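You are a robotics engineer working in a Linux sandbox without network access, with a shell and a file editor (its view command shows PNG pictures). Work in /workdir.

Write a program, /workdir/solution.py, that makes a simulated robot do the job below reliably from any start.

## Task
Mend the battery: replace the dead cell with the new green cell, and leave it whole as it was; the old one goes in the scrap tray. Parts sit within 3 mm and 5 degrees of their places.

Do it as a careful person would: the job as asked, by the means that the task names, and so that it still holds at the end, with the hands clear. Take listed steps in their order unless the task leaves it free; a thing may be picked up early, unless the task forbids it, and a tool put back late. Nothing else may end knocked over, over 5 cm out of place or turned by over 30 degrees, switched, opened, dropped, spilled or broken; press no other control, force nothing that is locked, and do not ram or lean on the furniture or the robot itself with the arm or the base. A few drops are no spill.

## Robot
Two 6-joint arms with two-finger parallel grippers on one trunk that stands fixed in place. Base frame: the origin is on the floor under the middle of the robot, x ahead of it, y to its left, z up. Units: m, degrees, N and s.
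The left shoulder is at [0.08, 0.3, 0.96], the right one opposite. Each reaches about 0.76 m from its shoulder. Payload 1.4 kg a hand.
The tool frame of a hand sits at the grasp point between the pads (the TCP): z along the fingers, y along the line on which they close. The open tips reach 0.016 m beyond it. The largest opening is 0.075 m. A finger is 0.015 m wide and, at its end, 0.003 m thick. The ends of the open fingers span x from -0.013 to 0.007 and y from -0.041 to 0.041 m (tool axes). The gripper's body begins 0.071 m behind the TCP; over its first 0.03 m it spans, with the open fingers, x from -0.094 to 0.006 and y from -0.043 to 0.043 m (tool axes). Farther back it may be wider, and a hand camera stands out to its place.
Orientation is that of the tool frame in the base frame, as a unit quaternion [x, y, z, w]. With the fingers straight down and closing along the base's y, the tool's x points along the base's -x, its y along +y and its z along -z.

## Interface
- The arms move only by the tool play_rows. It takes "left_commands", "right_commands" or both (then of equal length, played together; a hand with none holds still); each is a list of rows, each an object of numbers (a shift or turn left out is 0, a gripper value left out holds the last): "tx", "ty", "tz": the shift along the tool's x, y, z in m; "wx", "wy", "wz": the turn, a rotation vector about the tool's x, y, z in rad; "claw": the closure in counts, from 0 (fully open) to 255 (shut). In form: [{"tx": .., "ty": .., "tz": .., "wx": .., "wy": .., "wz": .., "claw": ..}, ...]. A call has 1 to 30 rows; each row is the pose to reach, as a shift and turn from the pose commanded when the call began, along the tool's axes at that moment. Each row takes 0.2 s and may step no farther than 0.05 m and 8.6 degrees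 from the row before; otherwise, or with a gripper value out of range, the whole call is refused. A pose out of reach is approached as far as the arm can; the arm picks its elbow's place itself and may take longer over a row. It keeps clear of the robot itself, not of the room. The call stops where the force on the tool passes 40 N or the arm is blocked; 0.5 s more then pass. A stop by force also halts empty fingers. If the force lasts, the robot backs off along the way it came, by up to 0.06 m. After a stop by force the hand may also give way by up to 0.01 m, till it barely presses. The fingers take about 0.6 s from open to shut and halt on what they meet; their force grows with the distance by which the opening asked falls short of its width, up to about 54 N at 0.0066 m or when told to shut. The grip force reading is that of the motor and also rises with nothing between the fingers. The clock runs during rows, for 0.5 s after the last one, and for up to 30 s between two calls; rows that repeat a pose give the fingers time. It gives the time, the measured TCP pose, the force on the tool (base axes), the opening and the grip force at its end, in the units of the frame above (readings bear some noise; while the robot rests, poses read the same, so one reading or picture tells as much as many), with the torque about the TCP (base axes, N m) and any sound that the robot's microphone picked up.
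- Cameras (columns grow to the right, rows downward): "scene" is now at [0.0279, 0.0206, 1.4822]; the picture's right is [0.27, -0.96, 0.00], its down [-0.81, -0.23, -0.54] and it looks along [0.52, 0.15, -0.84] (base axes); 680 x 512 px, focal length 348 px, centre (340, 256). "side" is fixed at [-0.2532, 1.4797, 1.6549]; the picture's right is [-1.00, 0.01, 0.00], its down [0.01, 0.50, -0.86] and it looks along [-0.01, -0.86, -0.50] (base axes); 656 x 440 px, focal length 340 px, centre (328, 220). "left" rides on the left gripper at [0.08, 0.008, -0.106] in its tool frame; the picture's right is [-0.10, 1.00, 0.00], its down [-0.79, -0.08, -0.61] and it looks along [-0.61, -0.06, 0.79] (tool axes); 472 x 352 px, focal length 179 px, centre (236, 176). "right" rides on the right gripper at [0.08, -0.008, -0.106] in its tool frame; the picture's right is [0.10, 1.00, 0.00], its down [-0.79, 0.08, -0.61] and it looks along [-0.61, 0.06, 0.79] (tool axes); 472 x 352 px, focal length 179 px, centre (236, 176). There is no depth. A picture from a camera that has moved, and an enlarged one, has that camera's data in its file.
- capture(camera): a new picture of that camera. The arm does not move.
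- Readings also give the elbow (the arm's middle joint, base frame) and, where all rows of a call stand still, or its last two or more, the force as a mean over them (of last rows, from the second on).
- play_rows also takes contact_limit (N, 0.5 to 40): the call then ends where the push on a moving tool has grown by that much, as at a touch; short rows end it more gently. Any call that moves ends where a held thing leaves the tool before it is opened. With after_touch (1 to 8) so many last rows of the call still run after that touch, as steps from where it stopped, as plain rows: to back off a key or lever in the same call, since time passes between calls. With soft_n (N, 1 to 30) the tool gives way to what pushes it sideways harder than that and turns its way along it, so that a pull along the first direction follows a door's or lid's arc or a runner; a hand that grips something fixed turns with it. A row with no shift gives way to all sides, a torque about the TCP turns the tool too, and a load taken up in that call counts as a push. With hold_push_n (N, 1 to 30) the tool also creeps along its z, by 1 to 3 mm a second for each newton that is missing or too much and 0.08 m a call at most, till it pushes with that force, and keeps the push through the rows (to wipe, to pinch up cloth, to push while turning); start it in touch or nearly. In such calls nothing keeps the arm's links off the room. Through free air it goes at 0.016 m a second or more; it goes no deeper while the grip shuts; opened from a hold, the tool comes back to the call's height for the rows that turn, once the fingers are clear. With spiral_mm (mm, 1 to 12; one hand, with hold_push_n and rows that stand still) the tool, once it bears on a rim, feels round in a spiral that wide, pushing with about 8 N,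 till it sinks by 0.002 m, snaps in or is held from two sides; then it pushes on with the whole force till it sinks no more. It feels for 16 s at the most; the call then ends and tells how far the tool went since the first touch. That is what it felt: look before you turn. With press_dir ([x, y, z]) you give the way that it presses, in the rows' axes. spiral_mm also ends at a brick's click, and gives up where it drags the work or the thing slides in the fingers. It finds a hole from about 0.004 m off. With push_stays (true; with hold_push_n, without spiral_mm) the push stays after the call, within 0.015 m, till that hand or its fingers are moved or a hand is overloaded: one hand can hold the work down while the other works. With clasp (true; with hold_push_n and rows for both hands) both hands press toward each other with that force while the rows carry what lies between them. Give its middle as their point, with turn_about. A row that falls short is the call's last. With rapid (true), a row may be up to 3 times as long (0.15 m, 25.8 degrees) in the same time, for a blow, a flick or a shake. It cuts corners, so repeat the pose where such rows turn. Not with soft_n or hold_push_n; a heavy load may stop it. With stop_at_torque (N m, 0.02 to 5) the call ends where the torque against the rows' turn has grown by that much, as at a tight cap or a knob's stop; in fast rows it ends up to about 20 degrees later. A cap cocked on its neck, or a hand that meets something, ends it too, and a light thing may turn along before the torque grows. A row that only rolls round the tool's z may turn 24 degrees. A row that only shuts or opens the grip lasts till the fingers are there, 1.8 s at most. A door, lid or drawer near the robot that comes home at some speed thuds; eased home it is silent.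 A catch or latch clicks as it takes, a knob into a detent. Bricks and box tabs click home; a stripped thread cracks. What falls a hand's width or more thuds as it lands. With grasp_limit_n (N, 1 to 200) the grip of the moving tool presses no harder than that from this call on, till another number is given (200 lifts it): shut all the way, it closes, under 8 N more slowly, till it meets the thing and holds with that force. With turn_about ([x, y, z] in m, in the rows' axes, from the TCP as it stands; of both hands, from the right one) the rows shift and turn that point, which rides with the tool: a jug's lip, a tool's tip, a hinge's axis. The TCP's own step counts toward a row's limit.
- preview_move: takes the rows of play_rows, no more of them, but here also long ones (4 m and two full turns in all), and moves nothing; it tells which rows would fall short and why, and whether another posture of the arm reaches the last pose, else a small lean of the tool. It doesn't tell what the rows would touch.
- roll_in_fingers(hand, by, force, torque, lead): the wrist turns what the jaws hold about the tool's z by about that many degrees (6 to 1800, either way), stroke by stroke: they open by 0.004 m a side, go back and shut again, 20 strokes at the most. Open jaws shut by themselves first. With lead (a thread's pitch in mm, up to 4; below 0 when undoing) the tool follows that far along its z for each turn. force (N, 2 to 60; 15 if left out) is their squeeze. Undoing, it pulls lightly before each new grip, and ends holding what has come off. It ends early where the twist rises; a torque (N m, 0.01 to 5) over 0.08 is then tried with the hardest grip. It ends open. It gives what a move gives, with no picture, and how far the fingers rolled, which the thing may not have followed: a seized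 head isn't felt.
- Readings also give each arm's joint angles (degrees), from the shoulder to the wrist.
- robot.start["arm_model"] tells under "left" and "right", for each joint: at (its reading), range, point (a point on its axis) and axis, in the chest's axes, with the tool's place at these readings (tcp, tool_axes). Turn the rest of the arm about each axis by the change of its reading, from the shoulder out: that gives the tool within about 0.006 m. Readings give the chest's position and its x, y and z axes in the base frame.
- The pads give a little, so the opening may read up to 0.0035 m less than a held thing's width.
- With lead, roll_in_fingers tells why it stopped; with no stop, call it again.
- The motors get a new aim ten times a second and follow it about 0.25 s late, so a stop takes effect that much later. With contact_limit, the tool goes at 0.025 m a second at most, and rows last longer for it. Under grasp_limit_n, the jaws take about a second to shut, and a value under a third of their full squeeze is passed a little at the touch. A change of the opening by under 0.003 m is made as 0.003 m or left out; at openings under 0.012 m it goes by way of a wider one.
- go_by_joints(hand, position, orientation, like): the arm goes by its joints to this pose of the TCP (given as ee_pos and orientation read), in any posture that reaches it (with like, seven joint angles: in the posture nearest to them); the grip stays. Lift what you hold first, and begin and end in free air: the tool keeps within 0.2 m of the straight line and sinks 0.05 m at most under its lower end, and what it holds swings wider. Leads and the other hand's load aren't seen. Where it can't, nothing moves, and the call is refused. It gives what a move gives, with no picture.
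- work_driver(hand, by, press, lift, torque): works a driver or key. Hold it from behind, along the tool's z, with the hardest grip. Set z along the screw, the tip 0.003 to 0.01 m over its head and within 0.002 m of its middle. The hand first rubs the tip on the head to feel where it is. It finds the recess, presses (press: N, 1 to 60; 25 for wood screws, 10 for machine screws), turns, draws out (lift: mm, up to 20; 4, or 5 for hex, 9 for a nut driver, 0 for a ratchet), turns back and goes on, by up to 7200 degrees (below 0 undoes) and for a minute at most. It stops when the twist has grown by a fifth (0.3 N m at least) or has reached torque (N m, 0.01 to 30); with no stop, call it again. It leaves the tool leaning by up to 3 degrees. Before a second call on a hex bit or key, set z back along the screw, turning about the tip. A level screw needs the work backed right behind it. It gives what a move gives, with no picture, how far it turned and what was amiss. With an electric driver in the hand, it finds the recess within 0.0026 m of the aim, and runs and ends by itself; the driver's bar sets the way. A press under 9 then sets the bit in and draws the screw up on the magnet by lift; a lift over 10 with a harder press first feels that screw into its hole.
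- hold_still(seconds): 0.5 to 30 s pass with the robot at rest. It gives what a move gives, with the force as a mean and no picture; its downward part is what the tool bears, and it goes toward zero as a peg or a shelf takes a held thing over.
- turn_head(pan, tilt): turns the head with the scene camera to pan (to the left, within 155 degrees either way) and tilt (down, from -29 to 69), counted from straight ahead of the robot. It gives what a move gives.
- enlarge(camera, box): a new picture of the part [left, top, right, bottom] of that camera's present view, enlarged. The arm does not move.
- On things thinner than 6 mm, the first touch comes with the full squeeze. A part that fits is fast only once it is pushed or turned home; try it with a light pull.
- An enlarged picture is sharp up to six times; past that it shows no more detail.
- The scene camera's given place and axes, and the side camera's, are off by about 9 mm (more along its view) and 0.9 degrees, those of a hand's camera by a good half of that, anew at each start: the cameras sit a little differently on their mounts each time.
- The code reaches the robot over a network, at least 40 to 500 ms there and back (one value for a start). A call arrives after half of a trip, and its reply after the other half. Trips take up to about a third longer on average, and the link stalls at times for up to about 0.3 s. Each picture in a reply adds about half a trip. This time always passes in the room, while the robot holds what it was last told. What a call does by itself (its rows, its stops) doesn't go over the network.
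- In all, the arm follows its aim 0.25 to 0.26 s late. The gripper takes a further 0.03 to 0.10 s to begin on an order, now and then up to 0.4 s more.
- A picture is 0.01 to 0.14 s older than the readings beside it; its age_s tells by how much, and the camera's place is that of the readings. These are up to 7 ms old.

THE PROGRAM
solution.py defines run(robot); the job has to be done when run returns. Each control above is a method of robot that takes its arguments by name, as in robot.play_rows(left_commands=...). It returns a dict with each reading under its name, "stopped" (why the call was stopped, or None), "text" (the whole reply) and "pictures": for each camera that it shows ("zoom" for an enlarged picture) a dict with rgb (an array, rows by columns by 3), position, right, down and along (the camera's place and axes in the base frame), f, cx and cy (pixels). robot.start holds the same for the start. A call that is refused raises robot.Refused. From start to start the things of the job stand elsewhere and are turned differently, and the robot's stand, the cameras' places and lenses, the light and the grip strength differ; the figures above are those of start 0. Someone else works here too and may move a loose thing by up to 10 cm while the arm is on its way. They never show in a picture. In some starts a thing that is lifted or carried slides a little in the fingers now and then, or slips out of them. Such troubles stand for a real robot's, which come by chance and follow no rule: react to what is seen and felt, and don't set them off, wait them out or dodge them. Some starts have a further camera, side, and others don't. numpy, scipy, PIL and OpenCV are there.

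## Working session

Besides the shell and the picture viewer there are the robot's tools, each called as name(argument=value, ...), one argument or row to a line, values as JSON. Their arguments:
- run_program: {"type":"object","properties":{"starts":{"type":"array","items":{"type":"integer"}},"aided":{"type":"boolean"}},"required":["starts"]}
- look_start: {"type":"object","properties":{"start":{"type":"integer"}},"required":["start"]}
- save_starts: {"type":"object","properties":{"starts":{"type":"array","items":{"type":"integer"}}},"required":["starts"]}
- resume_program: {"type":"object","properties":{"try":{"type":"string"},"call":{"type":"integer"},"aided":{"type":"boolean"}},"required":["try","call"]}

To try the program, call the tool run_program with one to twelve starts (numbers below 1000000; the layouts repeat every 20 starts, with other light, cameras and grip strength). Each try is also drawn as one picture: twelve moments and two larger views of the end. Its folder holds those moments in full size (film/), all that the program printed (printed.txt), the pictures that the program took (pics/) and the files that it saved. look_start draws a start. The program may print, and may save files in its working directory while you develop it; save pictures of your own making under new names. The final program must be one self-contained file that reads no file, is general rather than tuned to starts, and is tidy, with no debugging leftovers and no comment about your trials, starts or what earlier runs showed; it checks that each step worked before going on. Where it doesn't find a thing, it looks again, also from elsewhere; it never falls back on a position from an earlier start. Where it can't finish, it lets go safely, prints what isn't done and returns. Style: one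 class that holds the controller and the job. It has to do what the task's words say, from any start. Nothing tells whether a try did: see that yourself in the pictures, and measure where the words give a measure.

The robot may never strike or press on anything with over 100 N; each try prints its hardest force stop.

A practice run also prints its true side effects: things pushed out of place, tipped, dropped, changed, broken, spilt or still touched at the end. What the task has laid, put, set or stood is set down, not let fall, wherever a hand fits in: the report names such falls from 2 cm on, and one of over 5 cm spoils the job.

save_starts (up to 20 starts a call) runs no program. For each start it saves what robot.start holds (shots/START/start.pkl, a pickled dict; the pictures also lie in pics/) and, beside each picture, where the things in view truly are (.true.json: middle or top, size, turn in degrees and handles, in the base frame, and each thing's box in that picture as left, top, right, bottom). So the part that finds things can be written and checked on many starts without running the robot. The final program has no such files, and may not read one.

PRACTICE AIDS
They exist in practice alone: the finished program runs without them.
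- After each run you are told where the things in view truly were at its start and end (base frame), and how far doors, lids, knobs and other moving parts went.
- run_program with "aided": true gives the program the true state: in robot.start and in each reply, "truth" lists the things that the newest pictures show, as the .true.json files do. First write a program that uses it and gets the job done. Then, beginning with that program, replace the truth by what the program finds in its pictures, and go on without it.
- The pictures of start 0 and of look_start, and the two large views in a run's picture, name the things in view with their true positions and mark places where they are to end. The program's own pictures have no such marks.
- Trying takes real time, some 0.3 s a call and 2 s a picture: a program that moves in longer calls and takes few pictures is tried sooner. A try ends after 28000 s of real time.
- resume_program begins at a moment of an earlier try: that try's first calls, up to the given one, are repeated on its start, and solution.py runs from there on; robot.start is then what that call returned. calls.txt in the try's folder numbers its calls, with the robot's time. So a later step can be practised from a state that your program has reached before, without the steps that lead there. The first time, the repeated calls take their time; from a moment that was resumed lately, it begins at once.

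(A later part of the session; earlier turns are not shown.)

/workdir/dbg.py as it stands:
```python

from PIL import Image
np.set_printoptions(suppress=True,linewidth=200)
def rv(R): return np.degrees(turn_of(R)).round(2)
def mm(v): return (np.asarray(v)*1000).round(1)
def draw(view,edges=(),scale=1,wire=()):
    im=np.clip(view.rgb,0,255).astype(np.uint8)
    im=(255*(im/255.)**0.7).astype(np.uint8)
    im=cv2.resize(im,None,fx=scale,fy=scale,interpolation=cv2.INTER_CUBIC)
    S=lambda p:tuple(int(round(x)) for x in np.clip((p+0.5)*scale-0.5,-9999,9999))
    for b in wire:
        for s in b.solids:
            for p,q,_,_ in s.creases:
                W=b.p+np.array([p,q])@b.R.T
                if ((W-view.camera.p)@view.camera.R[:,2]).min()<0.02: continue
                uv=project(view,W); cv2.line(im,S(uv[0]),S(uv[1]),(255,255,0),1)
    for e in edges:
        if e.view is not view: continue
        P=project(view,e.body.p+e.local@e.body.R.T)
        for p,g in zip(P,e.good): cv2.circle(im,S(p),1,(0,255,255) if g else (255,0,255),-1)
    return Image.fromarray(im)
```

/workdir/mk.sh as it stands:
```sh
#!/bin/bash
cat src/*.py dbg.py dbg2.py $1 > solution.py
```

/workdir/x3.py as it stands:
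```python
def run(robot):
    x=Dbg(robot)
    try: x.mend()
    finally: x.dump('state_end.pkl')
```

run_program(
  starts=[119,120,121,122,123,124,125,126,127,128,129,130],
)

```text
start 119: the program ran to its end; ended at 336 s after 288 calls; force stops 0; side effects: none; picture: runs/035_start119/film.png
truly, at the start (base frame, m): battery shell middle [0.464, 0.268, 0.755], turned -40.0 degrees; green cell middle [0.317, 0.169, 0.749], turned 95.0 degrees; black battery cover middle [0.453, 0.278, 0.766], turned -40.0 degrees; scrap tray top [0.653, -0.01, 0.744], turned 134.0 degrees; red controller card middle [0.33, 0.396, 0.786], turned -45.0 degrees; blue bumper middle [0.247, 0.298, 0.747], turned -45.0 degrees; red bumper middle [0.215, 0.331, 0.747], turned -45.0 degrees; cradle middle [0.37, 0.193, 0.747], turned -45.0 degrees; white dust filter middle [0.289, 0.437, 0.79], turned -45.0 degrees; yellow bumper middle [0.182, 0.363, 0.747], turned -45.0 degrees; fan rack middle [0.289, 0.437, 0.75], turned -45.0 degrees; case fan middle [0.25, 0.475, 0.781], turned -45.0 degrees; green bumper middle [0.15, 0.396, 0.747], turned -45.0 degrees; black knurled nut middle [0.088, 0.441, 0.748], turned -45.0 degrees; scrap tray middle [0.653, -0.01, 0.752], turned 134.0 degrees; drive store base middle [0.101, 0.596, 0.814], turned -45.0 degrees
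truly, at the end (base frame, m): battery shell middle [0.47, 0.269, 0.755], turned -39.0 degrees; green cell middle [0.455, 0.275, 0.757], turned -39.0 degrees; black battery cover middle [0.458, 0.278, 0.766], turned -39.0 degrees; dead cell middle [0.636, -0.009, 0.753], turned -46.0 degrees; scrap tray top [0.653, -0.01, 0.744], turned 134.0 degrees; case fan middle [0.25, 0.475, 0.781], turned -45.0 degrees; white dust filter middle [0.289, 0.437, 0.79], turned -45.0 degrees; red controller card middle [0.33, 0.396, 0.786], turned -45.0 degrees; green bumper middle [0.15, 0.396, 0.747], turned -45.0 degrees; yellow bumper middle [0.182, 0.363, 0.747], turned -45.0 degrees; fan rack middle [0.289, 0.437, 0.75], turned -45.0 degrees; red bumper middle [0.215, 0.331, 0.747], turned -45.0 degrees; black knurled nut middle [0.088, 0.441, 0.748], turned -45.0 degrees; blue bumper middle [0.247, 0.298, 0.747], turned -45.0 degrees; drive store base middle [0.101, 0.596, 0.814], turned -45.0 degrees; top bar middle [0.179, 0.674, 0.753], turned -45.0 degrees
The battery is mended, and the dead cell is in the scrap tray.

start 120: the program ran to its end; ended at 368 s after 318 calls; force stops 0; side effects: none; picture: runs/035_start120/film.png
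truly, at the start (base frame, m): battery shell middle [0.487, 0.237, 0.755], turned -25.0 degrees; green cell middle [0.381, 0.15, 0.749], turned 66.0 degrees; black battery cover middle [0.473, 0.244, 0.766], turned -25.0 degrees; scrap tray top [0.64, 0.035, 0.744], turned 90.0 degrees; cradle middle [0.334, 0.228, 0.747], turned -45.0 degrees; red controller card middle [0.294, 0.431, 0.786], turned -45.0 degrees; blue bumper middle [0.212, 0.334, 0.747], turned -45.0 degrees; white dust filter middle [0.253, 0.472, 0.79], turned -45.0 degrees; red bumper middle [0.18, 0.366, 0.747], turned -45.0 degrees; fan rack middle [0.253, 0.472, 0.75], turned -45.0 degrees; yellow bumper middle [0.147, 0.399, 0.747], turned -45.0 degrees; case fan middle [0.215, 0.511, 0.781], turned -45.0 degrees; green bumper middle [0.115, 0.431, 0.747], turned -45.0 degrees; black knurled nut middle [0.053, 0.476, 0.748], turned -45.0 degrees; scrap tray middle [0.64, 0.035, 0.752], turned 90.0 degrees; leaflet middle [0.772, 0.304, 0.873], turned -52.0 degrees
truly, at the end (base frame, m): battery shell middle [0.485, 0.242, 0.755], turned -25.0 degrees; green cell middle [0.469, 0.244, 0.757], turned -25.0 degrees; black battery cover middle [0.472, 0.248, 0.766], turned -25.0 degrees; dead cell middle [0.629, 0.052, 0.753], turned -44.0 degrees; scrap tray top [0.636, 0.035, 0.744], turned 92.0 degrees; white dust filter middle [0.253, 0.472, 0.79], turned -45.0 degrees; red controller card middle [0.294, 0.431, 0.786], turned -45.0 degrees; case fan middle [0.215, 0.511, 0.781], turned -45.0 degrees; fan rack middle [0.253, 0.472, 0.75], turned -45.0 degrees; yellow bumper middle [0.147, 0.399, 0.747], turned -45.0 degrees; red bumper middle [0.18, 0.366, 0.747], turned -45.0 degrees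; green bumper middle [0.115, 0.431, 0.747], turned -45.0 degrees; blue bumper middle [0.212, 0.334, 0.747], turned -45.0 degrees; black knurled nut middle [0.053, 0.476, 0.748], turned -45.0 degrees; drive store base middle [0.066, 0.631, 0.814], turned -45.0 degrees; cradle middle [0.334, 0.228, 0.747], turned -45.0 degrees
The battery is mended, and the dead cell is in the scrap tray.

start 121: the program ran to its end; ended at 291 s after 250 calls; force stops 0; side effects: none; picture: runs/035_start121/film.png
truly, at the start (base frame, m): battery shell middle [0.494, 0.2, 0.755], turned -82.0 degrees; green cell middle [0.403, 0.065, 0.749], turned 177.0 degrees; black battery cover middle [0.492, 0.215, 0.766], turned -82.0 degrees; scrap tray top [0.588, -0.014, 0.744], turned -19.0 degrees; red controller card middle [0.259, 0.396, 0.786], turned -45.0 degrees; cradle middle [0.299, 0.193, 0.747], turned -45.0 degrees; blue bumper middle [0.177, 0.298, 0.747], turned -45.0 degrees; white dust filter middle [0.218, 0.437, 0.79], turned -45.0 degrees; fan rack middle [0.218, 0.437, 0.75], turned -45.0 degrees; yellow bumper middle [0.112, 0.363, 0.747], turned -45.0 degrees; case fan middle [0.18, 0.475, 0.781], turned -45.0 degrees; green bumper middle [0.079, 0.396, 0.747], turned -45.0 degrees; scrap tray middle [0.588, -0.014, 0.752], turned -19.0 degrees
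truly, at the end (base frame, m): battery shell middle [0.502, 0.213, 0.755], turned -80.0 degrees; green cell middle [0.494, 0.227, 0.757], turned -80.0 degrees; black battery cover middle [0.499, 0.228, 0.766], turned -79.0 degrees; dead cell middle [0.597, -0.02, 0.753], turned -35.0 degrees; scrap tray top [0.588, -0.014, 0.744], turned -19.0 degrees; white dust filter middle [0.218, 0.437, 0.79], turned -45.0 degrees; red controller card middle [0.259, 0.396, 0.786], turned -45.0 degrees; case fan middle [0.18, 0.475, 0.781], turned -45.0 degrees; fan rack middle [0.218, 0.437, 0.75], turned -45.0 degrees; yellow bumper middle [0.112, 0.363, 0.747], turned -45.0 degrees; green bumper middle [0.079, 0.396, 0.747], turned -45.0 degrees; blue bumper middle [0.177, 0.298, 0.747], turned -45.0 degrees; drive store base middle [0.03, 0.596, 0.814], turned -45.0 degrees; top bar middle [0.108, 0.674, 0.753], turned -45.0 degrees; cradle middle [0.299, 0.193, 0.747], turned -45.0 degrees; leaflet middle [0.245, 0.811, 0.873], turned -45.0 degrees
The battery is mended, and the dead cell is in the scrap tray.

start 122: the program ran to its end; ended at 423 s after 307 calls; force stops 0; side effects: none; picture: runs/035_start122/film.png
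truly, at the start (base frame, m): battery shell middle [0.485, 0.209, 0.755], turned -16.0 degrees; green cell middle [0.344, 0.119, 0.752], turned 145.0 degrees; black battery cover middle [0.471, 0.213, 0.766], turned -16.0 degrees; scrap tray top [0.407, 0.047, 0.744], turned 43.0 degrees; cradle middle [0.296, 0.168, 0.747], turned -50.0 degrees; red controller card middle [0.259, 0.396, 0.786], turned -45.0 degrees; blue bumper middle [0.177, 0.298, 0.747], turned -45.0 degrees; scrap tray middle [0.407, 0.047, 0.752], turned 43.0 degrees; white dust filter middle [0.218, 0.437, 0.79], turned -45.0 degrees; fan rack middle [0.218, 0.437, 0.75], turned -45.0 degrees; case fan middle [0.18, 0.475, 0.781], turned -45.0 degrees; green bumper middle [0.079, 0.396, 0.747], turned -45.0 degrees; black knurled nut middle [0.018, 0.441, 0.748], turned -45.0 degrees; leaflet middle [0.716, 0.284, 0.873], turned -44.0 degrees
truly, at the end (base frame, m): battery shell middle [0.489, 0.209, 0.755], turned -16.0 degrees; green cell middle [0.474, 0.208, 0.757], turned -17.0 degrees; black battery cover middle [0.475, 0.213, 0.766], turned -16.0 degrees; dead cell middle [0.408, 0.048, 0.753], turned 44.0 degrees; scrap tray top [0.407, 0.047, 0.744], turned 43.0 degrees; red controller card middle [0.259, 0.396, 0.786], turned -45.0 degrees; white dust filter middle [0.218, 0.437, 0.79], turned -45.0 degrees; case fan middle [0.18, 0.475, 0.781], turned -45.0 degrees; fan rack middle [0.218, 0.437, 0.75], turned -45.0 degrees; blue bumper middle [0.177, 0.298, 0.747], turned -45.0 degrees; green bumper middle [0.079, 0.396, 0.747], turned -45.0 degrees; black knurled nut middle [0.018, 0.441, 0.748], turned -45.0 degrees; drive store base middle [0.03, 0.596, 0.814], turned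 -45.0 degrees; top bar middle [0.108, 0.674, 0.753], turned -45.0 degrees; scrap tray middle [0.407, 0.047, 0.752], turned 43.0 degrees; cradle middle [0.295, 0.168, 0.747], turned -51.0 degrees
The battery is mended, and the dead cell is in the scrap tray.

start 123: the program ran to its end; ended at 391 s after 248 calls; force stops 1, the hardest at 40 N; side effects: none; picture: runs/035_start123/film.png
truly, at the start (base frame, m): battery shell middle [0.441, 0.044, 0.755], turned -59.0 degrees; green cell middle [0.527, 0.114, 0.749], turned 15.0 degrees; black battery cover middle [0.434, 0.057, 0.766], turned -59.0 degrees; scrap tray top [0.593, -0.107, 0.744], turned -45.0 degrees; cradle middle [0.299, 0.193, 0.747], turned -45.0 degrees; red controller card middle [0.259, 0.396, 0.786], turned -45.0 degrees; blue bumper middle [0.177, 0.298, 0.747], turned -45.0 degrees; white dust filter middle [0.218, 0.437, 0.79], turned -45.0 degrees; fan rack middle [0.218, 0.437, 0.75], turned -45.0 degrees; yellow bumper middle [0.112, 0.363, 0.747], turned -45.0 degrees; case fan middle [0.18, 0.475, 0.781], turned -45.0 degrees; scrap tray middle [0.593, -0.107, 0.752], turned -45.0 degrees; green bumper middle [0.079, 0.396, 0.747], turned -45.0 degrees; leaflet middle [0.728, 0.304, 0.873], turned -60.0 degrees
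truly, at the end (base frame, m): battery shell middle [0.442, 0.058, 0.755], turned -57.0 degrees; green cell middle [0.429, 0.068, 0.757], turned -58.0 degrees; black battery cover middle [0.434, 0.071, 0.766], turned -57.0 degrees; dead cell middle [0.596, -0.107, 0.753], turned 150.0 degrees; scrap tray top [0.593, -0.108, 0.744], turned -45.0 degrees; red controller card middle [0.259, 0.396, 0.786], turned -45.0 degrees; white dust filter middle [0.218, 0.437, 0.79], turned -45.0 degrees; case fan middle [0.18, 0.475, 0.781], turned -45.0 degrees; fan rack middle [0.218, 0.437, 0.75], turned -45.0 degrees; yellow bumper middle [0.112, 0.363, 0.747], turned -45.0 degrees; blue bumper middle [0.177, 0.298, 0.747], turned -45.0 degrees; green bumper middle [0.079, 0.396, 0.747], turned -45.0 degrees; black knurled nut middle [0.018, 0.441, 0.748], turned -45.0 degrees; drive store base middle [0.03, 0.596, 0.814], turned -45.0 degrees; cradle middle [0.299, 0.193, 0.747], turned -45.0 degrees; top bar middle [0.108, 0.674, 0.753], turned -45.0 degrees
Trouble: the right arm was stopped: stopped in row 2 (right hand): the force on the tool passed its limit at 40 N (the readings are from after the stop); the commanded pose is now the measured one
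The battery is mended, and the dead cell is in the scrap tray.

start 124: the program ran to its end; ended at 482 s after 308 calls; force stops 0; side effects: none; picture: runs/035_start124/film.png
truly, at the start (base frame, m): battery shell middle [0.509, 0.28, 0.755], turned -26.0 degrees; green cell middle [0.42, 0.152, 0.749], turned -10.0 degrees; black battery cover middle [0.496, 0.287, 0.766], turned -26.0 degrees; scrap tray top [0.499, 0.03, 0.744], turned 108.0 degrees; red controller card middle [0.294, 0.431, 0.786], turned -45.0 degrees; blue bumper middle [0.212, 0.334, 0.747], turned -45.0 degrees; cradle middle [0.334, 0.228, 0.747], turned -45.0 degrees; red bumper middle [0.18, 0.366, 0.747], turned -45.0 degrees; white dust filter middle [0.253, 0.472, 0.79], turned -45.0 degrees; scrap tray middle [0.499, 0.03, 0.752], turned 108.0 degrees; yellow bumper middle [0.147, 0.399, 0.747], turned -45.0 degrees; case fan middle [0.215, 0.511, 0.781], turned -45.0 degrees; fan rack middle [0.253, 0.472, 0.75], turned -45.0 degrees; green bumper middle [0.115, 0.431, 0.747], turned -45.0 degrees
truly, at the end (base frame, m): battery shell middle [0.51, 0.282, 0.755], turned -26.0 degrees; green cell middle [0.495, 0.284, 0.757], turned -26.0 degrees; black battery cover middle [0.497, 0.288, 0.766], turned -26.0 degrees; dead cell middle [0.501, 0.029, 0.753], turned -72.0 degrees; scrap tray top [0.499, 0.03, 0.744], turned 108.0 degrees; red controller card middle [0.294, 0.431, 0.786], turned -45.0 degrees; white dust filter middle [0.253, 0.472, 0.79], turned -45.0 degrees; case fan middle [0.215, 0.511, 0.781], turned -45.0 degrees; fan rack middle [0.253, 0.472, 0.75], turned -45.0 degrees; red bumper middle [0.18, 0.366, 0.747], turned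 -45.0 degrees; yellow bumper middle [0.147, 0.399, 0.747], turned -45.0 degrees; blue bumper middle [0.212, 0.334, 0.747], turned -45.0 degrees; green bumper middle [0.115, 0.431, 0.747], turned -45.0 degrees; cradle middle [0.334, 0.228, 0.747], turned -45.0 degrees; drive store base middle [0.066, 0.631, 0.814], turned -45.0 degrees; top bar middle [0.144, 0.709, 0.753], turned -45.0 degrees
The battery is mended, and the dead cell is in the scrap tray.

start 125: the program ran to its end; ended at 338 s after 291 calls; force stops 0; side effects: none; picture: runs/035_start125/film.png
truly, at the start (base frame, m): battery shell middle [0.492, 0.226, 0.755], turned -51.0 degrees; green cell middle [0.34, 0.167, 0.753], turned -140.0 degrees; black battery cover middle [0.483, 0.237, 0.766], turned -51.0 degrees; scrap tray top [0.647, 0.059, 0.744], turned -165.0 degrees; red controller card middle [0.365, 0.361, 0.786], turned -45.0 degrees; white dust filter middle [0.324, 0.402, 0.79], turned -45.0 degrees; blue bumper middle [0.283, 0.263, 0.747], turned -45.0 degrees; red bumper middle [0.25, 0.296, 0.747], turned -45.0 degrees; yellow bumper middle [0.218, 0.328, 0.747], turned -45.0 degrees; case fan middle [0.286, 0.44, 0.781], turned -45.0 degrees; fan rack middle [0.324, 0.402, 0.75], turned -45.0 degrees; cradle middle [0.385, 0.187, 0.747], turned -57.0 degrees; green bumper middle [0.185, 0.361, 0.747], turned -45.0 degrees; black knurled nut middle [0.124, 0.405, 0.748], turned -45.0 degrees; leaflet middle [0.677, 0.331, 0.873], turned -46.0 degrees; drive store base middle [0.136, 0.561, 0.814], turned -45.0 degrees
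truly, at the end (base frame, m): battery shell middle [0.496, 0.23, 0.755], turned -51.0 degrees; green cell middle [0.483, 0.238, 0.757], turned -51.0 degrees; black battery cover middle [0.487, 0.242, 0.766], turned -51.0 degrees; dead cell middle [0.65, 0.056, 0.753], turned -14.0 degrees; scrap tray top [0.647, 0.059, 0.744], turned -165.0 degrees; case fan middle [0.286, 0.44, 0.781], turned -45.0 degrees; white dust filter middle [0.324, 0.402, 0.79], turned -45.0 degrees; green bumper middle [0.185, 0.361, 0.747], turned -45.0 degrees; red controller card middle [0.365, 0.361, 0.786], turned -45.0 degrees; black knurled nut middle [0.124, 0.405, 0.748], turned -45.0 degrees; yellow bumper middle [0.218, 0.328, 0.747], turned -45.0 degrees; fan rack middle [0.324, 0.402, 0.75], turned -45.0 degrees; drive store base middle [0.136, 0.561, 0.814], turned -45.0 degrees; red bumper middle [0.25, 0.296, 0.747], turned -45.0 degrees; blue bumper middle [0.283, 0.263, 0.747], turned -45.0 degrees; top bar middle [0.214, 0.639, 0.753], turned -45.0 degrees
The battery is mended, and the dead cell is in the scrap tray.

start 126: the program ran to its end; ended at 358 s after 270 calls; force stops 0; side effects: none; picture: runs/035_start126/film.png
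truly, at the start (base frame, m): battery shell middle [0.449, 0.251, 0.755], turned -21.0 degrees; green cell middle [0.395, 0.041, 0.749], turned -23.0 degrees; black battery cover middle [0.435, 0.256, 0.766], turned -21.0 degrees; scrap tray top [0.557, -0.072, 0.744], turned -45.0 degrees; cradle middle [0.264, 0.228, 0.747], turned -45.0 degrees; red controller card middle [0.224, 0.431, 0.786], turned -45.0 degrees; white dust filter middle [0.182, 0.472, 0.79], turned -45.0 degrees; fan rack middle [0.182, 0.472, 0.75], turned -45.0 degrees; yellow bumper middle [0.076, 0.399, 0.747], turned -45.0 degrees; case fan middle [0.144, 0.511, 0.781], turned -45.0 degrees; scrap tray middle [0.557, -0.072, 0.752], turned -45.0 degrees; green bumper middle [0.044, 0.431, 0.747], turned -45.0 degrees; leaflet middle [0.726, 0.356, 0.873], turned -49.0 degrees
truly, at the end (base frame, m): battery shell middle [0.452, 0.246, 0.755], turned -21.0 degrees; black battery cover middle [0.438, 0.251, 0.766], turned -21.0 degrees; dead cell middle [0.551, -0.067, 0.753], turned -46.0 degrees; scrap tray top [0.557, -0.072, 0.744], turned -45.0 degrees; red controller card middle [0.224, 0.431, 0.786], turned -45.0 degrees; white dust filter middle [0.182, 0.472, 0.79], turned -45.0 degrees; case fan middle [0.144, 0.511, 0.781], turned -45.0 degrees; fan rack middle [0.182, 0.472, 0.75], turned -45.0 degrees; yellow bumper middle [0.076, 0.399, 0.747], turned -45.0 degrees; green bumper middle [0.044, 0.431, 0.747], turned -45.0 degrees; cradle middle [0.264, 0.228, 0.747], turned -45.0 degrees; drive store base middle [-0.005, 0.631, 0.814], turned -45.0 degrees; top bar middle [0.073, 0.709, 0.753], turned -45.0 degrees; scrap tray middle [0.557, -0.072, 0.752], turned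 -45.0 degrees; leaflet middle [0.21, 0.846, 0.873], turned -45.0 degrees
The battery is mended, and the dead cell is in the scrap tray.

start 127: the program ran to its end; ended at 364 s after 294 calls; force stops 0; side effects: none; picture: runs/035_start127/film.png
truly, at the start (base frame, m): battery shell middle [0.528, 0.181, 0.755], turned -56.0 degrees; green cell middle [0.49, 0.105, 0.749], turned -52.0 degrees; black battery cover middle [0.519, 0.193, 0.766], turned -56.0 degrees; scrap tray top [0.593, -0.107, 0.744], turned -45.0 degrees; cradle middle [0.299, 0.193, 0.747], turned -45.0 degrees; red controller card middle [0.259, 0.396, 0.786], turned -45.0 degrees; blue bumper middle [0.177, 0.298, 0.747], turned -45.0 degrees; white dust filter middle [0.218, 0.437, 0.79], turned -45.0 degrees; fan rack middle [0.218, 0.437, 0.75], turned -45.0 degrees; yellow bumper middle [0.112, 0.363, 0.747], turned -45.0 degrees; case fan middle [0.18, 0.475, 0.781], turned -45.0 degrees; green bumper middle [0.079, 0.396, 0.747], turned -45.0 degrees; scrap tray middle [0.593, -0.107, 0.752], turned -45.0 degrees; leaflet middle [0.708, 0.28, 0.873], turned -41.0 degrees
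truly, at the end (base frame, m): battery shell middle [0.526, 0.176, 0.755], turned -56.0 degrees; black battery cover middle [0.518, 0.188, 0.766], turned -56.0 degrees; dead cell middle [0.597, -0.11, 0.753], turned -30.0 degrees; scrap tray top [0.593, -0.107, 0.744], turned -45.0 degrees; red controller card middle [0.259, 0.396, 0.786], turned -45.0 degrees; white dust filter middle [0.218, 0.437, 0.79], turned -45.0 degrees; case fan middle [0.18, 0.475, 0.781], turned -45.0 degrees; fan rack middle [0.218, 0.437, 0.75], turned -45.0 degrees; yellow bumper middle [0.112, 0.363, 0.747], turned -45.0 degrees; blue bumper middle [0.177, 0.298, 0.747], turned -45.0 degrees; green bumper middle [0.079, 0.396, 0.747], turned -45.0 degrees; drive store base middle [0.03, 0.596, 0.814], turned -45.0 degrees; cradle middle [0.299, 0.193, 0.747], turned -45.0 degrees; top bar middle [0.108, 0.674, 0.753], turned -45.0 degrees; leaflet middle [0.245, 0.811, 0.873], turned -45.0 degrees; scrap tray middle [0.593, -0.107, 0.752], turned -45.0 degrees
Trouble: the clamp strip is not where it should be
The battery is mended, and the dead cell is in the scrap tray.

start 128: the program ran to its end; ended at 337 s after 292 calls; force stops 0; side effects: none; picture: runs/035_start128/film.png
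truly, at the start (base frame, m): battery shell middle [0.579, 0.296, 0.755], turned -39.0 degrees; green cell middle [0.437, 0.161, 0.749], turned -140.0 degrees; black battery cover middle [0.568, 0.306, 0.766], turned -39.0 degrees; scrap tray top [0.633, 0.06, 0.744], turned -95.0 degrees; red controller card middle [0.33, 0.467, 0.786], turned -45.0 degrees; blue bumper middle [0.247, 0.369, 0.747], turned -45.0 degrees; cradle middle [0.37, 0.264, 0.747], turned -45.0 degrees; white dust filter middle [0.289, 0.508, 0.79], turned -45.0 degrees; red bumper middle [0.215, 0.402, 0.747], turned -45.0 degrees; fan rack middle [0.289, 0.508, 0.75], turned -45.0 degrees; yellow bumper middle [0.182, 0.434, 0.747], turned -45.0 degrees; case fan middle [0.25, 0.546, 0.781], turned -45.0 degrees; green bumper middle [0.15, 0.467, 0.747], turned -45.0 degrees; scrap tray middle [0.633, 0.06, 0.752], turned -95.0 degrees; drive store base middle [0.101, 0.667, 0.814], turned -45.0 degrees
truly, at the end (base frame, m): battery shell middle [0.58, 0.304, 0.755], turned -39.0 degrees; black battery cover middle [0.569, 0.313, 0.766], turned -39.0 degrees; dead cell middle [0.635, 0.075, 0.753], turned -66.0 degrees; scrap tray top [0.633, 0.06, 0.744], turned -95.0 degrees; red controller card middle [0.33, 0.467, 0.786], turned -45.0 degrees; white dust filter middle [0.289, 0.508, 0.79], turned -45.0 degrees; case fan middle [0.25, 0.546, 0.781], turned -45.0 degrees; yellow bumper middle [0.182, 0.434, 0.747], turned -45.0 degrees; red bumper middle [0.215, 0.402, 0.747], turned -45.0 degrees; green bumper middle [0.15, 0.467, 0.747], turned -45.0 degrees; blue bumper middle [0.247, 0.369, 0.747], turned -45.0 degrees; fan rack middle [0.289, 0.508, 0.75], turned -45.0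 degrees; cradle middle [0.37, 0.264, 0.747], turned -45.0 degrees; drive store base middle [0.101, 0.667, 0.814], turned -45.0 degrees; top bar middle [0.179, 0.745, 0.753], turned -45.0 degrees
The battery is mended, and the dead cell is in the scrap tray.

start 129: the program ran to its end; ended at 333 s after 283 calls; force stops 0; side effects: none; picture: runs/035_start129/film.png
truly, at the start (base frame, m): battery shell middle [0.457, 0.257, 0.755], turned -58.0 degrees; green cell middle [0.489, 0.016, 0.749], turned -131.0 degrees; black battery cover middle [0.449, 0.269, 0.766], turned -58.0 degrees; scrap tray top [0.627, 0.095, 0.744], turned 169.0 degrees; red controller card middle [0.294, 0.431, 0.786], turned -45.0 degrees; blue bumper middle [0.212, 0.334, 0.747], turned -45.0 degrees; cradle middle [0.334, 0.228, 0.747], turned -45.0 degrees; red bumper middle [0.18, 0.366, 0.747], turned -45.0 degrees; white dust filter middle [0.253, 0.472, 0.79], turned -45.0 degrees; yellow bumper middle [0.147, 0.399, 0.747], turned -45.0 degrees; fan rack middle [0.253, 0.472, 0.75], turned -45.0 degrees; case fan middle [0.215, 0.511, 0.781], turned -45.0 degrees; green bumper middle [0.115, 0.431, 0.747], turned -45.0 degrees; scrap tray middle [0.627, 0.095, 0.752], turned 169.0 degrees
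truly, at the end (base frame, m): battery shell middle [0.457, 0.256, 0.755], turned -58.0 degrees; black battery cover middle [0.449, 0.269, 0.766], turned -58.0 degrees; dead cell middle [0.632, 0.094, 0.753], turned -10.0 degrees; scrap tray top [0.627, 0.095, 0.744], turned 169.0 degrees; red controller card middle [0.294, 0.431, 0.786], turned -45.0 degrees; white dust filter middle [0.253, 0.472, 0.79], turned -45.0 degrees; case fan middle [0.215, 0.511, 0.781], turned -45.0 degrees; fan rack middle [0.253, 0.472, 0.75], turned -45.0 degrees; red bumper middle [0.18, 0.366, 0.747], turned -45.0 degrees; yellow bumper middle [0.147, 0.399, 0.747], turned -45.0 degrees; blue bumper middle [0.212, 0.334, 0.747], turned -45.0 degrees; green bumper middle [0.115, 0.431, 0.747], turned -45.0 degrees; cradle middle [0.334, 0.228, 0.747], turned -45.0 degrees; drive store base middle [0.066, 0.631, 0.814], turned -45.0 degrees; top bar middle [0.144, 0.709, 0.753], turned -45.0 degrees; leaflet middle [0.281, 0.846, 0.873], turned -45.0 degrees
The battery is mended, and the dead cell is in the scrap tray.

start 130: the program ran to its end; ended at 386 s after 331 calls; force stops 2, the hardest at 40 N; side effects: none; picture: runs/035_start130/film.png
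truly, at the start (base frame, m): battery shell middle [0.507, 0.261, 0.755], turned -35.0 degrees; green cell middle [0.438, 0.086, 0.749], turned 63.0 degrees; black battery cover middle [0.494, 0.27, 0.766], turned -35.0 degrees; scrap tray top [0.622, 0.024, 0.744], turned -2.0 degrees; red controller card middle [0.294, 0.431, 0.786], turned -45.0 degrees; cradle middle [0.334, 0.228, 0.747], turned -45.0 degrees; blue bumper middle [0.212, 0.334, 0.747], turned -45.0 degrees; red bumper middle [0.18, 0.366, 0.747], turned -45.0 degrees; white dust filter middle [0.253, 0.472, 0.79], turned -45.0 degrees; yellow bumper middle [0.147, 0.399, 0.747], turned -45.0 degrees; fan rack middle [0.253, 0.472, 0.75], turned -45.0 degrees; case fan middle [0.215, 0.511, 0.781], turned -45.0 degrees; green bumper middle [0.115, 0.431, 0.747], turned -45.0 degrees; scrap tray middle [0.622, 0.024, 0.752], turned -2.0 degrees
truly, at the end (base frame, m): battery shell middle [0.506, 0.262, 0.755], turned -35.0 degrees; green cell middle [0.49, 0.266, 0.757], turned -35.0 degrees; black battery cover middle [0.493, 0.271, 0.766], turned -35.0 degrees; dead cell middle [0.618, 0.022, 0.753], turned -18.0 degrees; scrap tray top [0.622, 0.024, 0.744], turned -2.0 degrees; white dust filter middle [0.253, 0.472, 0.79], turned -45.0 degrees; red controller card middle [0.294, 0.431, 0.786], turned -45.0 degrees; case fan middle [0.215, 0.511, 0.781], turned -45.0 degrees; yellow bumper middle [0.147, 0.399, 0.747], turned -45.0 degrees; red bumper middle [0.18, 0.366, 0.747], turned -45.0 degrees; fan rack middle [0.253, 0.472, 0.75], turned -45.0 degrees; green bumper middle [0.115, 0.431, 0.747], turned -45.0 degrees; blue bumper middle [0.212, 0.334, 0.747], turned -45.0 degrees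; drive store base middle [0.066, 0.631, 0.814], turned -45.0 degrees; cradle middle [0.334, 0.228, 0.747], turned -45.0 degrees; top bar middle [0.144, 0.709, 0.753], turned -45.0 degrees
Trouble: the left arm was stopped: stopped in row 1 (left hand): the force on the tool passed its limit at 40 N (the readings are from after the stop); the commanded pose is now the measured one
Trouble: the left arm was stopped: stopped in row 1 (left hand): the force on the tool passed its limit at 40 N (the readings are from after the stop); the commanded pose is now the measured one
The battery is mended, and the dead cell is in the scrap tray.
```

```bash
cd /workdir; head -5 runs/035_start123/calls.txt | cut -c1-300; for s in 123 130; do echo == $s; grep -n -i -B7 -A6 "passed its limit\|stopped" runs/035_start$s/calls.txt | cut -c1-260 | head -70; done; ls runs/035_start123 runs/035_start123/pics | head -30
```

```text
1 1.1 s play_rows
2 3.2 s play_rows
3 6.0 s play_rows
4 7.2 s play_rows
5 8.6 s play_rows
== 123
== 130
runs/035_start123:
calls.txt
film
film.png
pics
printed.txt
solution.py

runs/035_start123/pics:
000_left.json
000_left.png
000_right.json
000_right.png
000_scene.json
000_scene.png
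000_side.json
000_side.png
010_zoom.json
010_zoom.png
011_zoom.json
011_zoom.png
012_zoom.json
012_zoom.png
018_left.json
018_left.png
019_zoom.json
019_zoom.png
021_left.json
021_left.png
027_zoom.json
```

View /workdir/runs/035_start123/film.png

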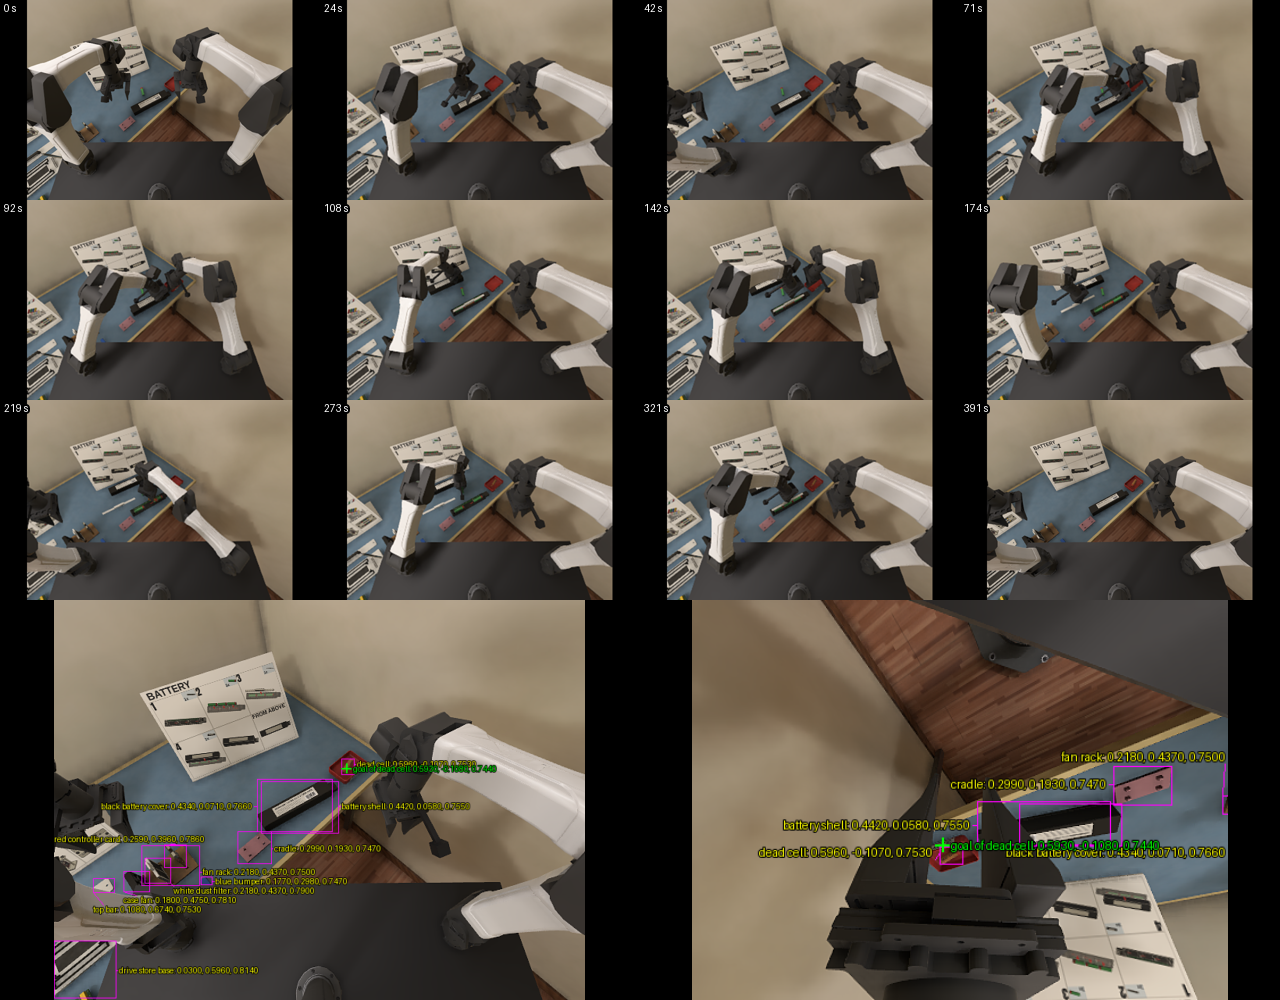

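View /workdir/runs/035_start130/film.png

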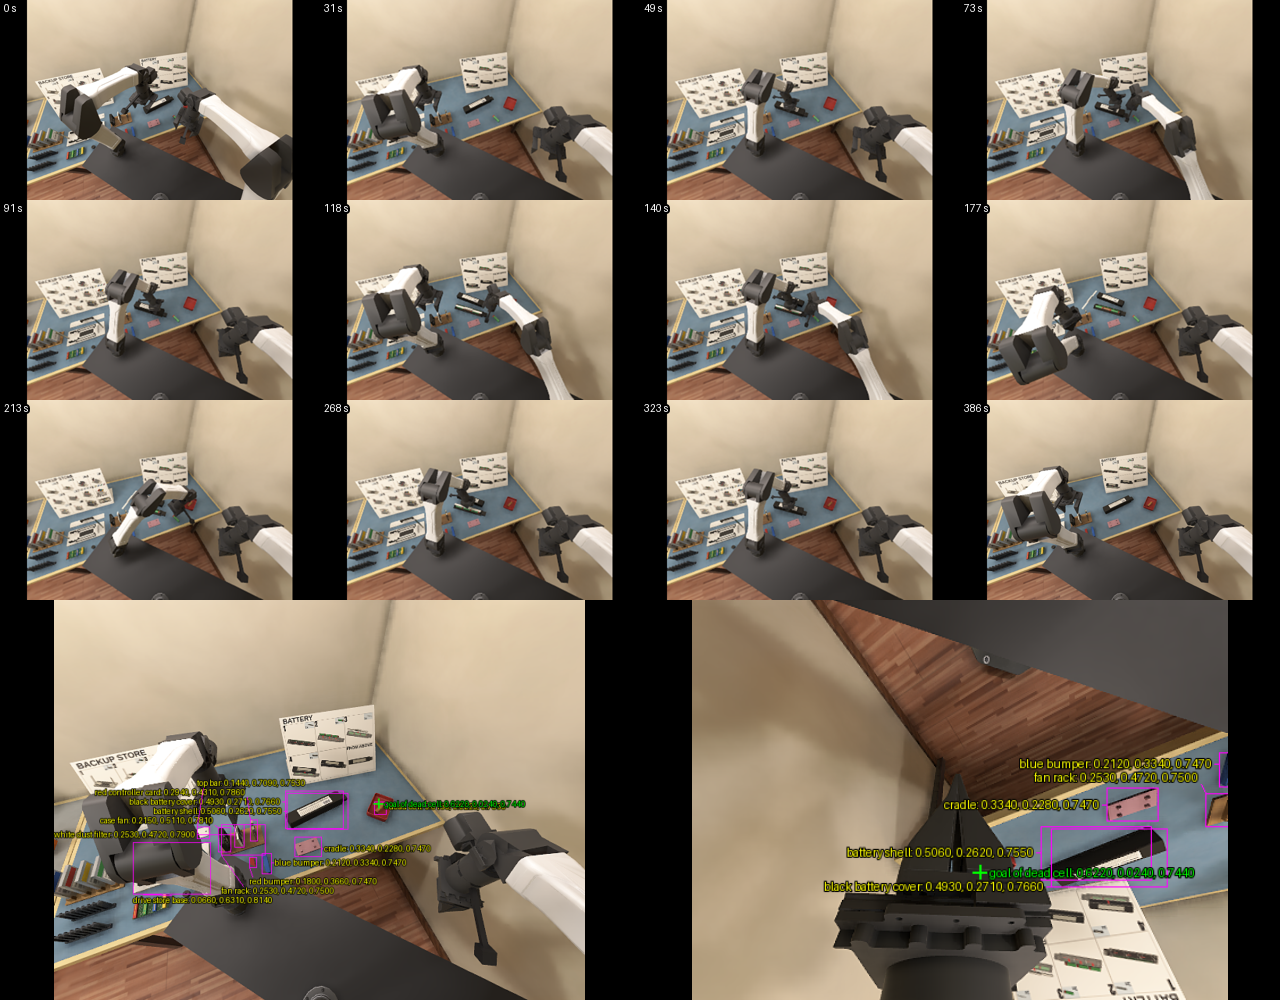

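```bash
cd /workdir; cp solution.py final_v6.py; ./mk.sh x3.py
```

```text
(no output)
```

run_program(
  starts=[123,130],
)

```text
start 123: the program ran to its end; ended at 419 s after 266 calls; force stops 0; side effects: none; picture: runs/036_start123/film.png
truly, at the start (base frame, m): battery shell middle [0.441, 0.044, 0.755], turned -59.0 degrees; green cell middle [0.527, 0.114, 0.749], turned 15.0 degrees; black battery cover middle [0.434, 0.057, 0.766], turned -59.0 degrees; scrap tray top [0.593, -0.107, 0.744], turned -45.0 degrees; cradle middle [0.299, 0.193, 0.747], turned -45.0 degrees; red controller card middle [0.259, 0.396, 0.786], turned -45.0 degrees; blue bumper middle [0.177, 0.298, 0.747], turned -45.0 degrees; white dust filter middle [0.218, 0.437, 0.79], turned -45.0 degrees; fan rack middle [0.218, 0.437, 0.75], turned -45.0 degrees; yellow bumper middle [0.112, 0.363, 0.747], turned -45.0 degrees; case fan middle [0.18, 0.475, 0.781], turned -45.0 degrees; scrap tray middle [0.593, -0.107, 0.752], turned -45.0 degrees; green bumper middle [0.079, 0.396, 0.747], turned -45.0 degrees; leaflet middle [0.728, 0.304, 0.873], turned -60.0 degrees
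truly, at the end (base frame, m): battery shell middle [0.443, 0.058, 0.755], turned -57.0 degrees; green cell middle [0.431, 0.067, 0.757], turned -57.0 degrees; black battery cover middle [0.435, 0.071, 0.766], turned -57.0 degrees; dead cell middle [0.597, -0.109, 0.753], turned 150.0 degrees; scrap tray top [0.593, -0.108, 0.744], turned -45.0 degrees; red controller card middle [0.259, 0.396, 0.786], turned -45.0 degrees; white dust filter middle [0.218, 0.437, 0.79], turned -45.0 degrees; case fan middle [0.18, 0.475, 0.781], turned -45.0 degrees; fan rack middle [0.218, 0.437, 0.75], turned -45.0 degrees; yellow bumper middle [0.112, 0.363, 0.747], turned -45.0 degrees; blue bumper middle [0.177, 0.298, 0.747], turned -45.0 degrees; green bumper middle [0.079, 0.396, 0.747], turned -45.0 degrees; black knurled nut middle [0.018, 0.441, 0.748], turned -45.0 degrees; drive store base middle [0.03, 0.596, 0.814], turned -45.0 degrees; cradle middle [0.299, 0.193, 0.747], turned -45.0 degrees; top bar middle [0.108, 0.674, 0.753], turned -45.0 degrees
Trouble: the new cell is not where it should be
The battery is mended, and the dead cell is in the scrap tray.

start 130: the program ran to its end; ended at 336 s after 288 calls; force stops 0; side effects: none; picture: runs/036_start130/film.png
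truly, at the start (base frame, m): battery shell middle [0.507, 0.261, 0.755], turned -35.0 degrees; green cell middle [0.438, 0.086, 0.749], turned 63.0 degrees; black battery cover middle [0.494, 0.27, 0.766], turned -35.0 degrees; scrap tray top [0.622, 0.024, 0.744], turned -2.0 degrees; red controller card middle [0.294, 0.431, 0.786], turned -45.0 degrees; cradle middle [0.334, 0.228, 0.747], turned -45.0 degrees; blue bumper middle [0.212, 0.334, 0.747], turned -45.0 degrees; red bumper middle [0.18, 0.366, 0.747], turned -45.0 degrees; white dust filter middle [0.253, 0.472, 0.79], turned -45.0 degrees; yellow bumper middle [0.147, 0.399, 0.747], turned -45.0 degrees; fan rack middle [0.253, 0.472, 0.75], turned -45.0 degrees; case fan middle [0.215, 0.511, 0.781], turned -45.0 degrees; green bumper middle [0.115, 0.431, 0.747], turned -45.0 degrees; scrap tray middle [0.622, 0.024, 0.752], turned -2.0 degrees
truly, at the end (base frame, m): battery shell middle [0.508, 0.262, 0.755], turned -35.0 degrees; green cell middle [0.493, 0.267, 0.757], turned -35.0 degrees; black battery cover middle [0.495, 0.271, 0.766], turned -35.0 degrees; dead cell middle [0.618, 0.026, 0.753], turned -18.0 degrees; scrap tray top [0.622, 0.024, 0.744], turned -2.0 degrees; white dust filter middle [0.253, 0.472, 0.79], turned -45.0 degrees; red controller card middle [0.294, 0.431, 0.786], turned -45.0 degrees; case fan middle [0.215, 0.511, 0.781], turned -45.0 degrees; yellow bumper middle [0.147, 0.399, 0.747], turned -45.0 degrees; fan rack middle [0.253, 0.472, 0.75], turned -45.0 degrees; red bumper middle [0.18, 0.366, 0.747], turned -45.0 degrees; green bumper middle [0.115, 0.431, 0.747], turned -45.0 degrees; blue bumper middle [0.212, 0.334, 0.747], turned -45.0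 degrees; drive store base middle [0.066, 0.631, 0.814], turned -45.0 degrees; cradle middle [0.334, 0.228, 0.747], turned -45.0 degrees; top bar middle [0.144, 0.709, 0.753], turned -45.0 degrees
The battery is mended, and the dead cell is in the scrap tray.
```

```bash
cd /workdir; python3 - <<'E'
import json,glob,os,numpy as np
for run in ('035_start123','036_start123','035_start130','036_start130'):
    L=[l.split() for l in open(f'runs/{run}/calls.txt')]
    out='';prev=0
    for l in L:
        n,t,k=int(l[0]),float(l[1]),l[3]
        if k=='play_rows': out+='.'
        elif k=='capture': out+=f'C{n} '
        else: out+='z'
    print(run,out,'\n')
E
```

```text
035_start123 .......zzz....C15 zC17 ...zzzzzzzC28 z..C32 zC34 ....zC40 ...zC45 .............zC60 ...zC65 ....zC71 ....zC77 ....zC83 .zC86 ...........zC99 ..zC103 ....zC109 ...z..zC117 .zC120 ....zC126 .........zC137 ....zC143 ....zC149 ..zC153 ....zC159 ..zC163 .zC166 .zC169 .....zC176 ..zC180 ..zC184 .zC187 ...zC192 .zC195 .zC198 .zC201 ......zC209 ..zC213 ...zC218 ....zC224 ...zC229 .zC232 .zC235 ......zC243 ...zz 

036_start123 .......zzz....C15 zC17 ...zzzzzzzC28 z..C32 zC34 ....zC40 ....zC46 ..........zC58 ...zC63 ....zC69 ....zC75 ......zC83 .zC86 ..........zC98 ..zC102 ....zC108 ...z..zC116 .zC119 ...zC124 ...zC129 ....zC135 ....zC141 .zC144 ....zC150 ..zC154 .zC157 ...zC162 ....zC168 ..zC172 ..zC176 ...zC181 ..zC185 .zC188 .zC191 .....zC198 ..zC202 ..zC206 ..zC210 ....zC216 .zC219 .zC222 .zC225 ......zC233 ..zC237 .zC240 ...zC245 ...zC250 .zC253 ......zC261 ...zz 

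035_start130 ......zzz....C14 zC16 ..zzzzzzzC26 z...zC32 .zC35 ...zC40 ..zC44 ....zC50 ....C55 zC57 ....zC63 .zC66 ..........zC78 ...zC83 ....zC89 ....zC95 ....zC101 ..zC105 ..........zC117 ..zC121 ....zC127 ....z....zC138 .zC141 ...zC146 ...zC151 ....zC157 ..zC161 ..zC165 ....zC171 ....zC177 .zC180 .zC183 .zC186 .zC189 .....zC196 ..zC200 ..zC204 .zC207 ....zC213 ..zC217 .zC220 .zC223 .zC226 .zC229 .....zC236 ..zC240 .zC243 ...zC248 ...zC253 .zC256 .zC259 .zC262 ............zC276 ..zC280 ..........zC292 ..zC296 ......zC304 ...zC309 ..zC313 ...zC318 .zC321 ....zC327 ..zz 

036_start130 ......zzz....C14 zC16 ..zzzzzzzC26 z...zC32 .zC35 ...zC40 ...zC45 ....zC51 .....C57 zC59 ....zC65 ..zC69 ..........zC81 ...zC86 ....zC92 ....zC98 ....zC104 ..zC108 ...........zC121 ..zC125 ....zC131 ...z.....zC142 .zC145 ...zC150 ...zC155 ....zC161 ..zC165 ..zC169 ...zC174 ....zC180 .zC183 .zC186 .....zC193 ..zC197 ..zC201 .zC204 ...zC209 ..zC213 .zC216 .zC219 .....zC226 ..zC230 .zC233 .....zC240 ...zC245 .zC248 .zC251 .zC254 ......zC262 ..zC266 .zC269 ....zC275 .zC278 ....zC284 ..zz 
```

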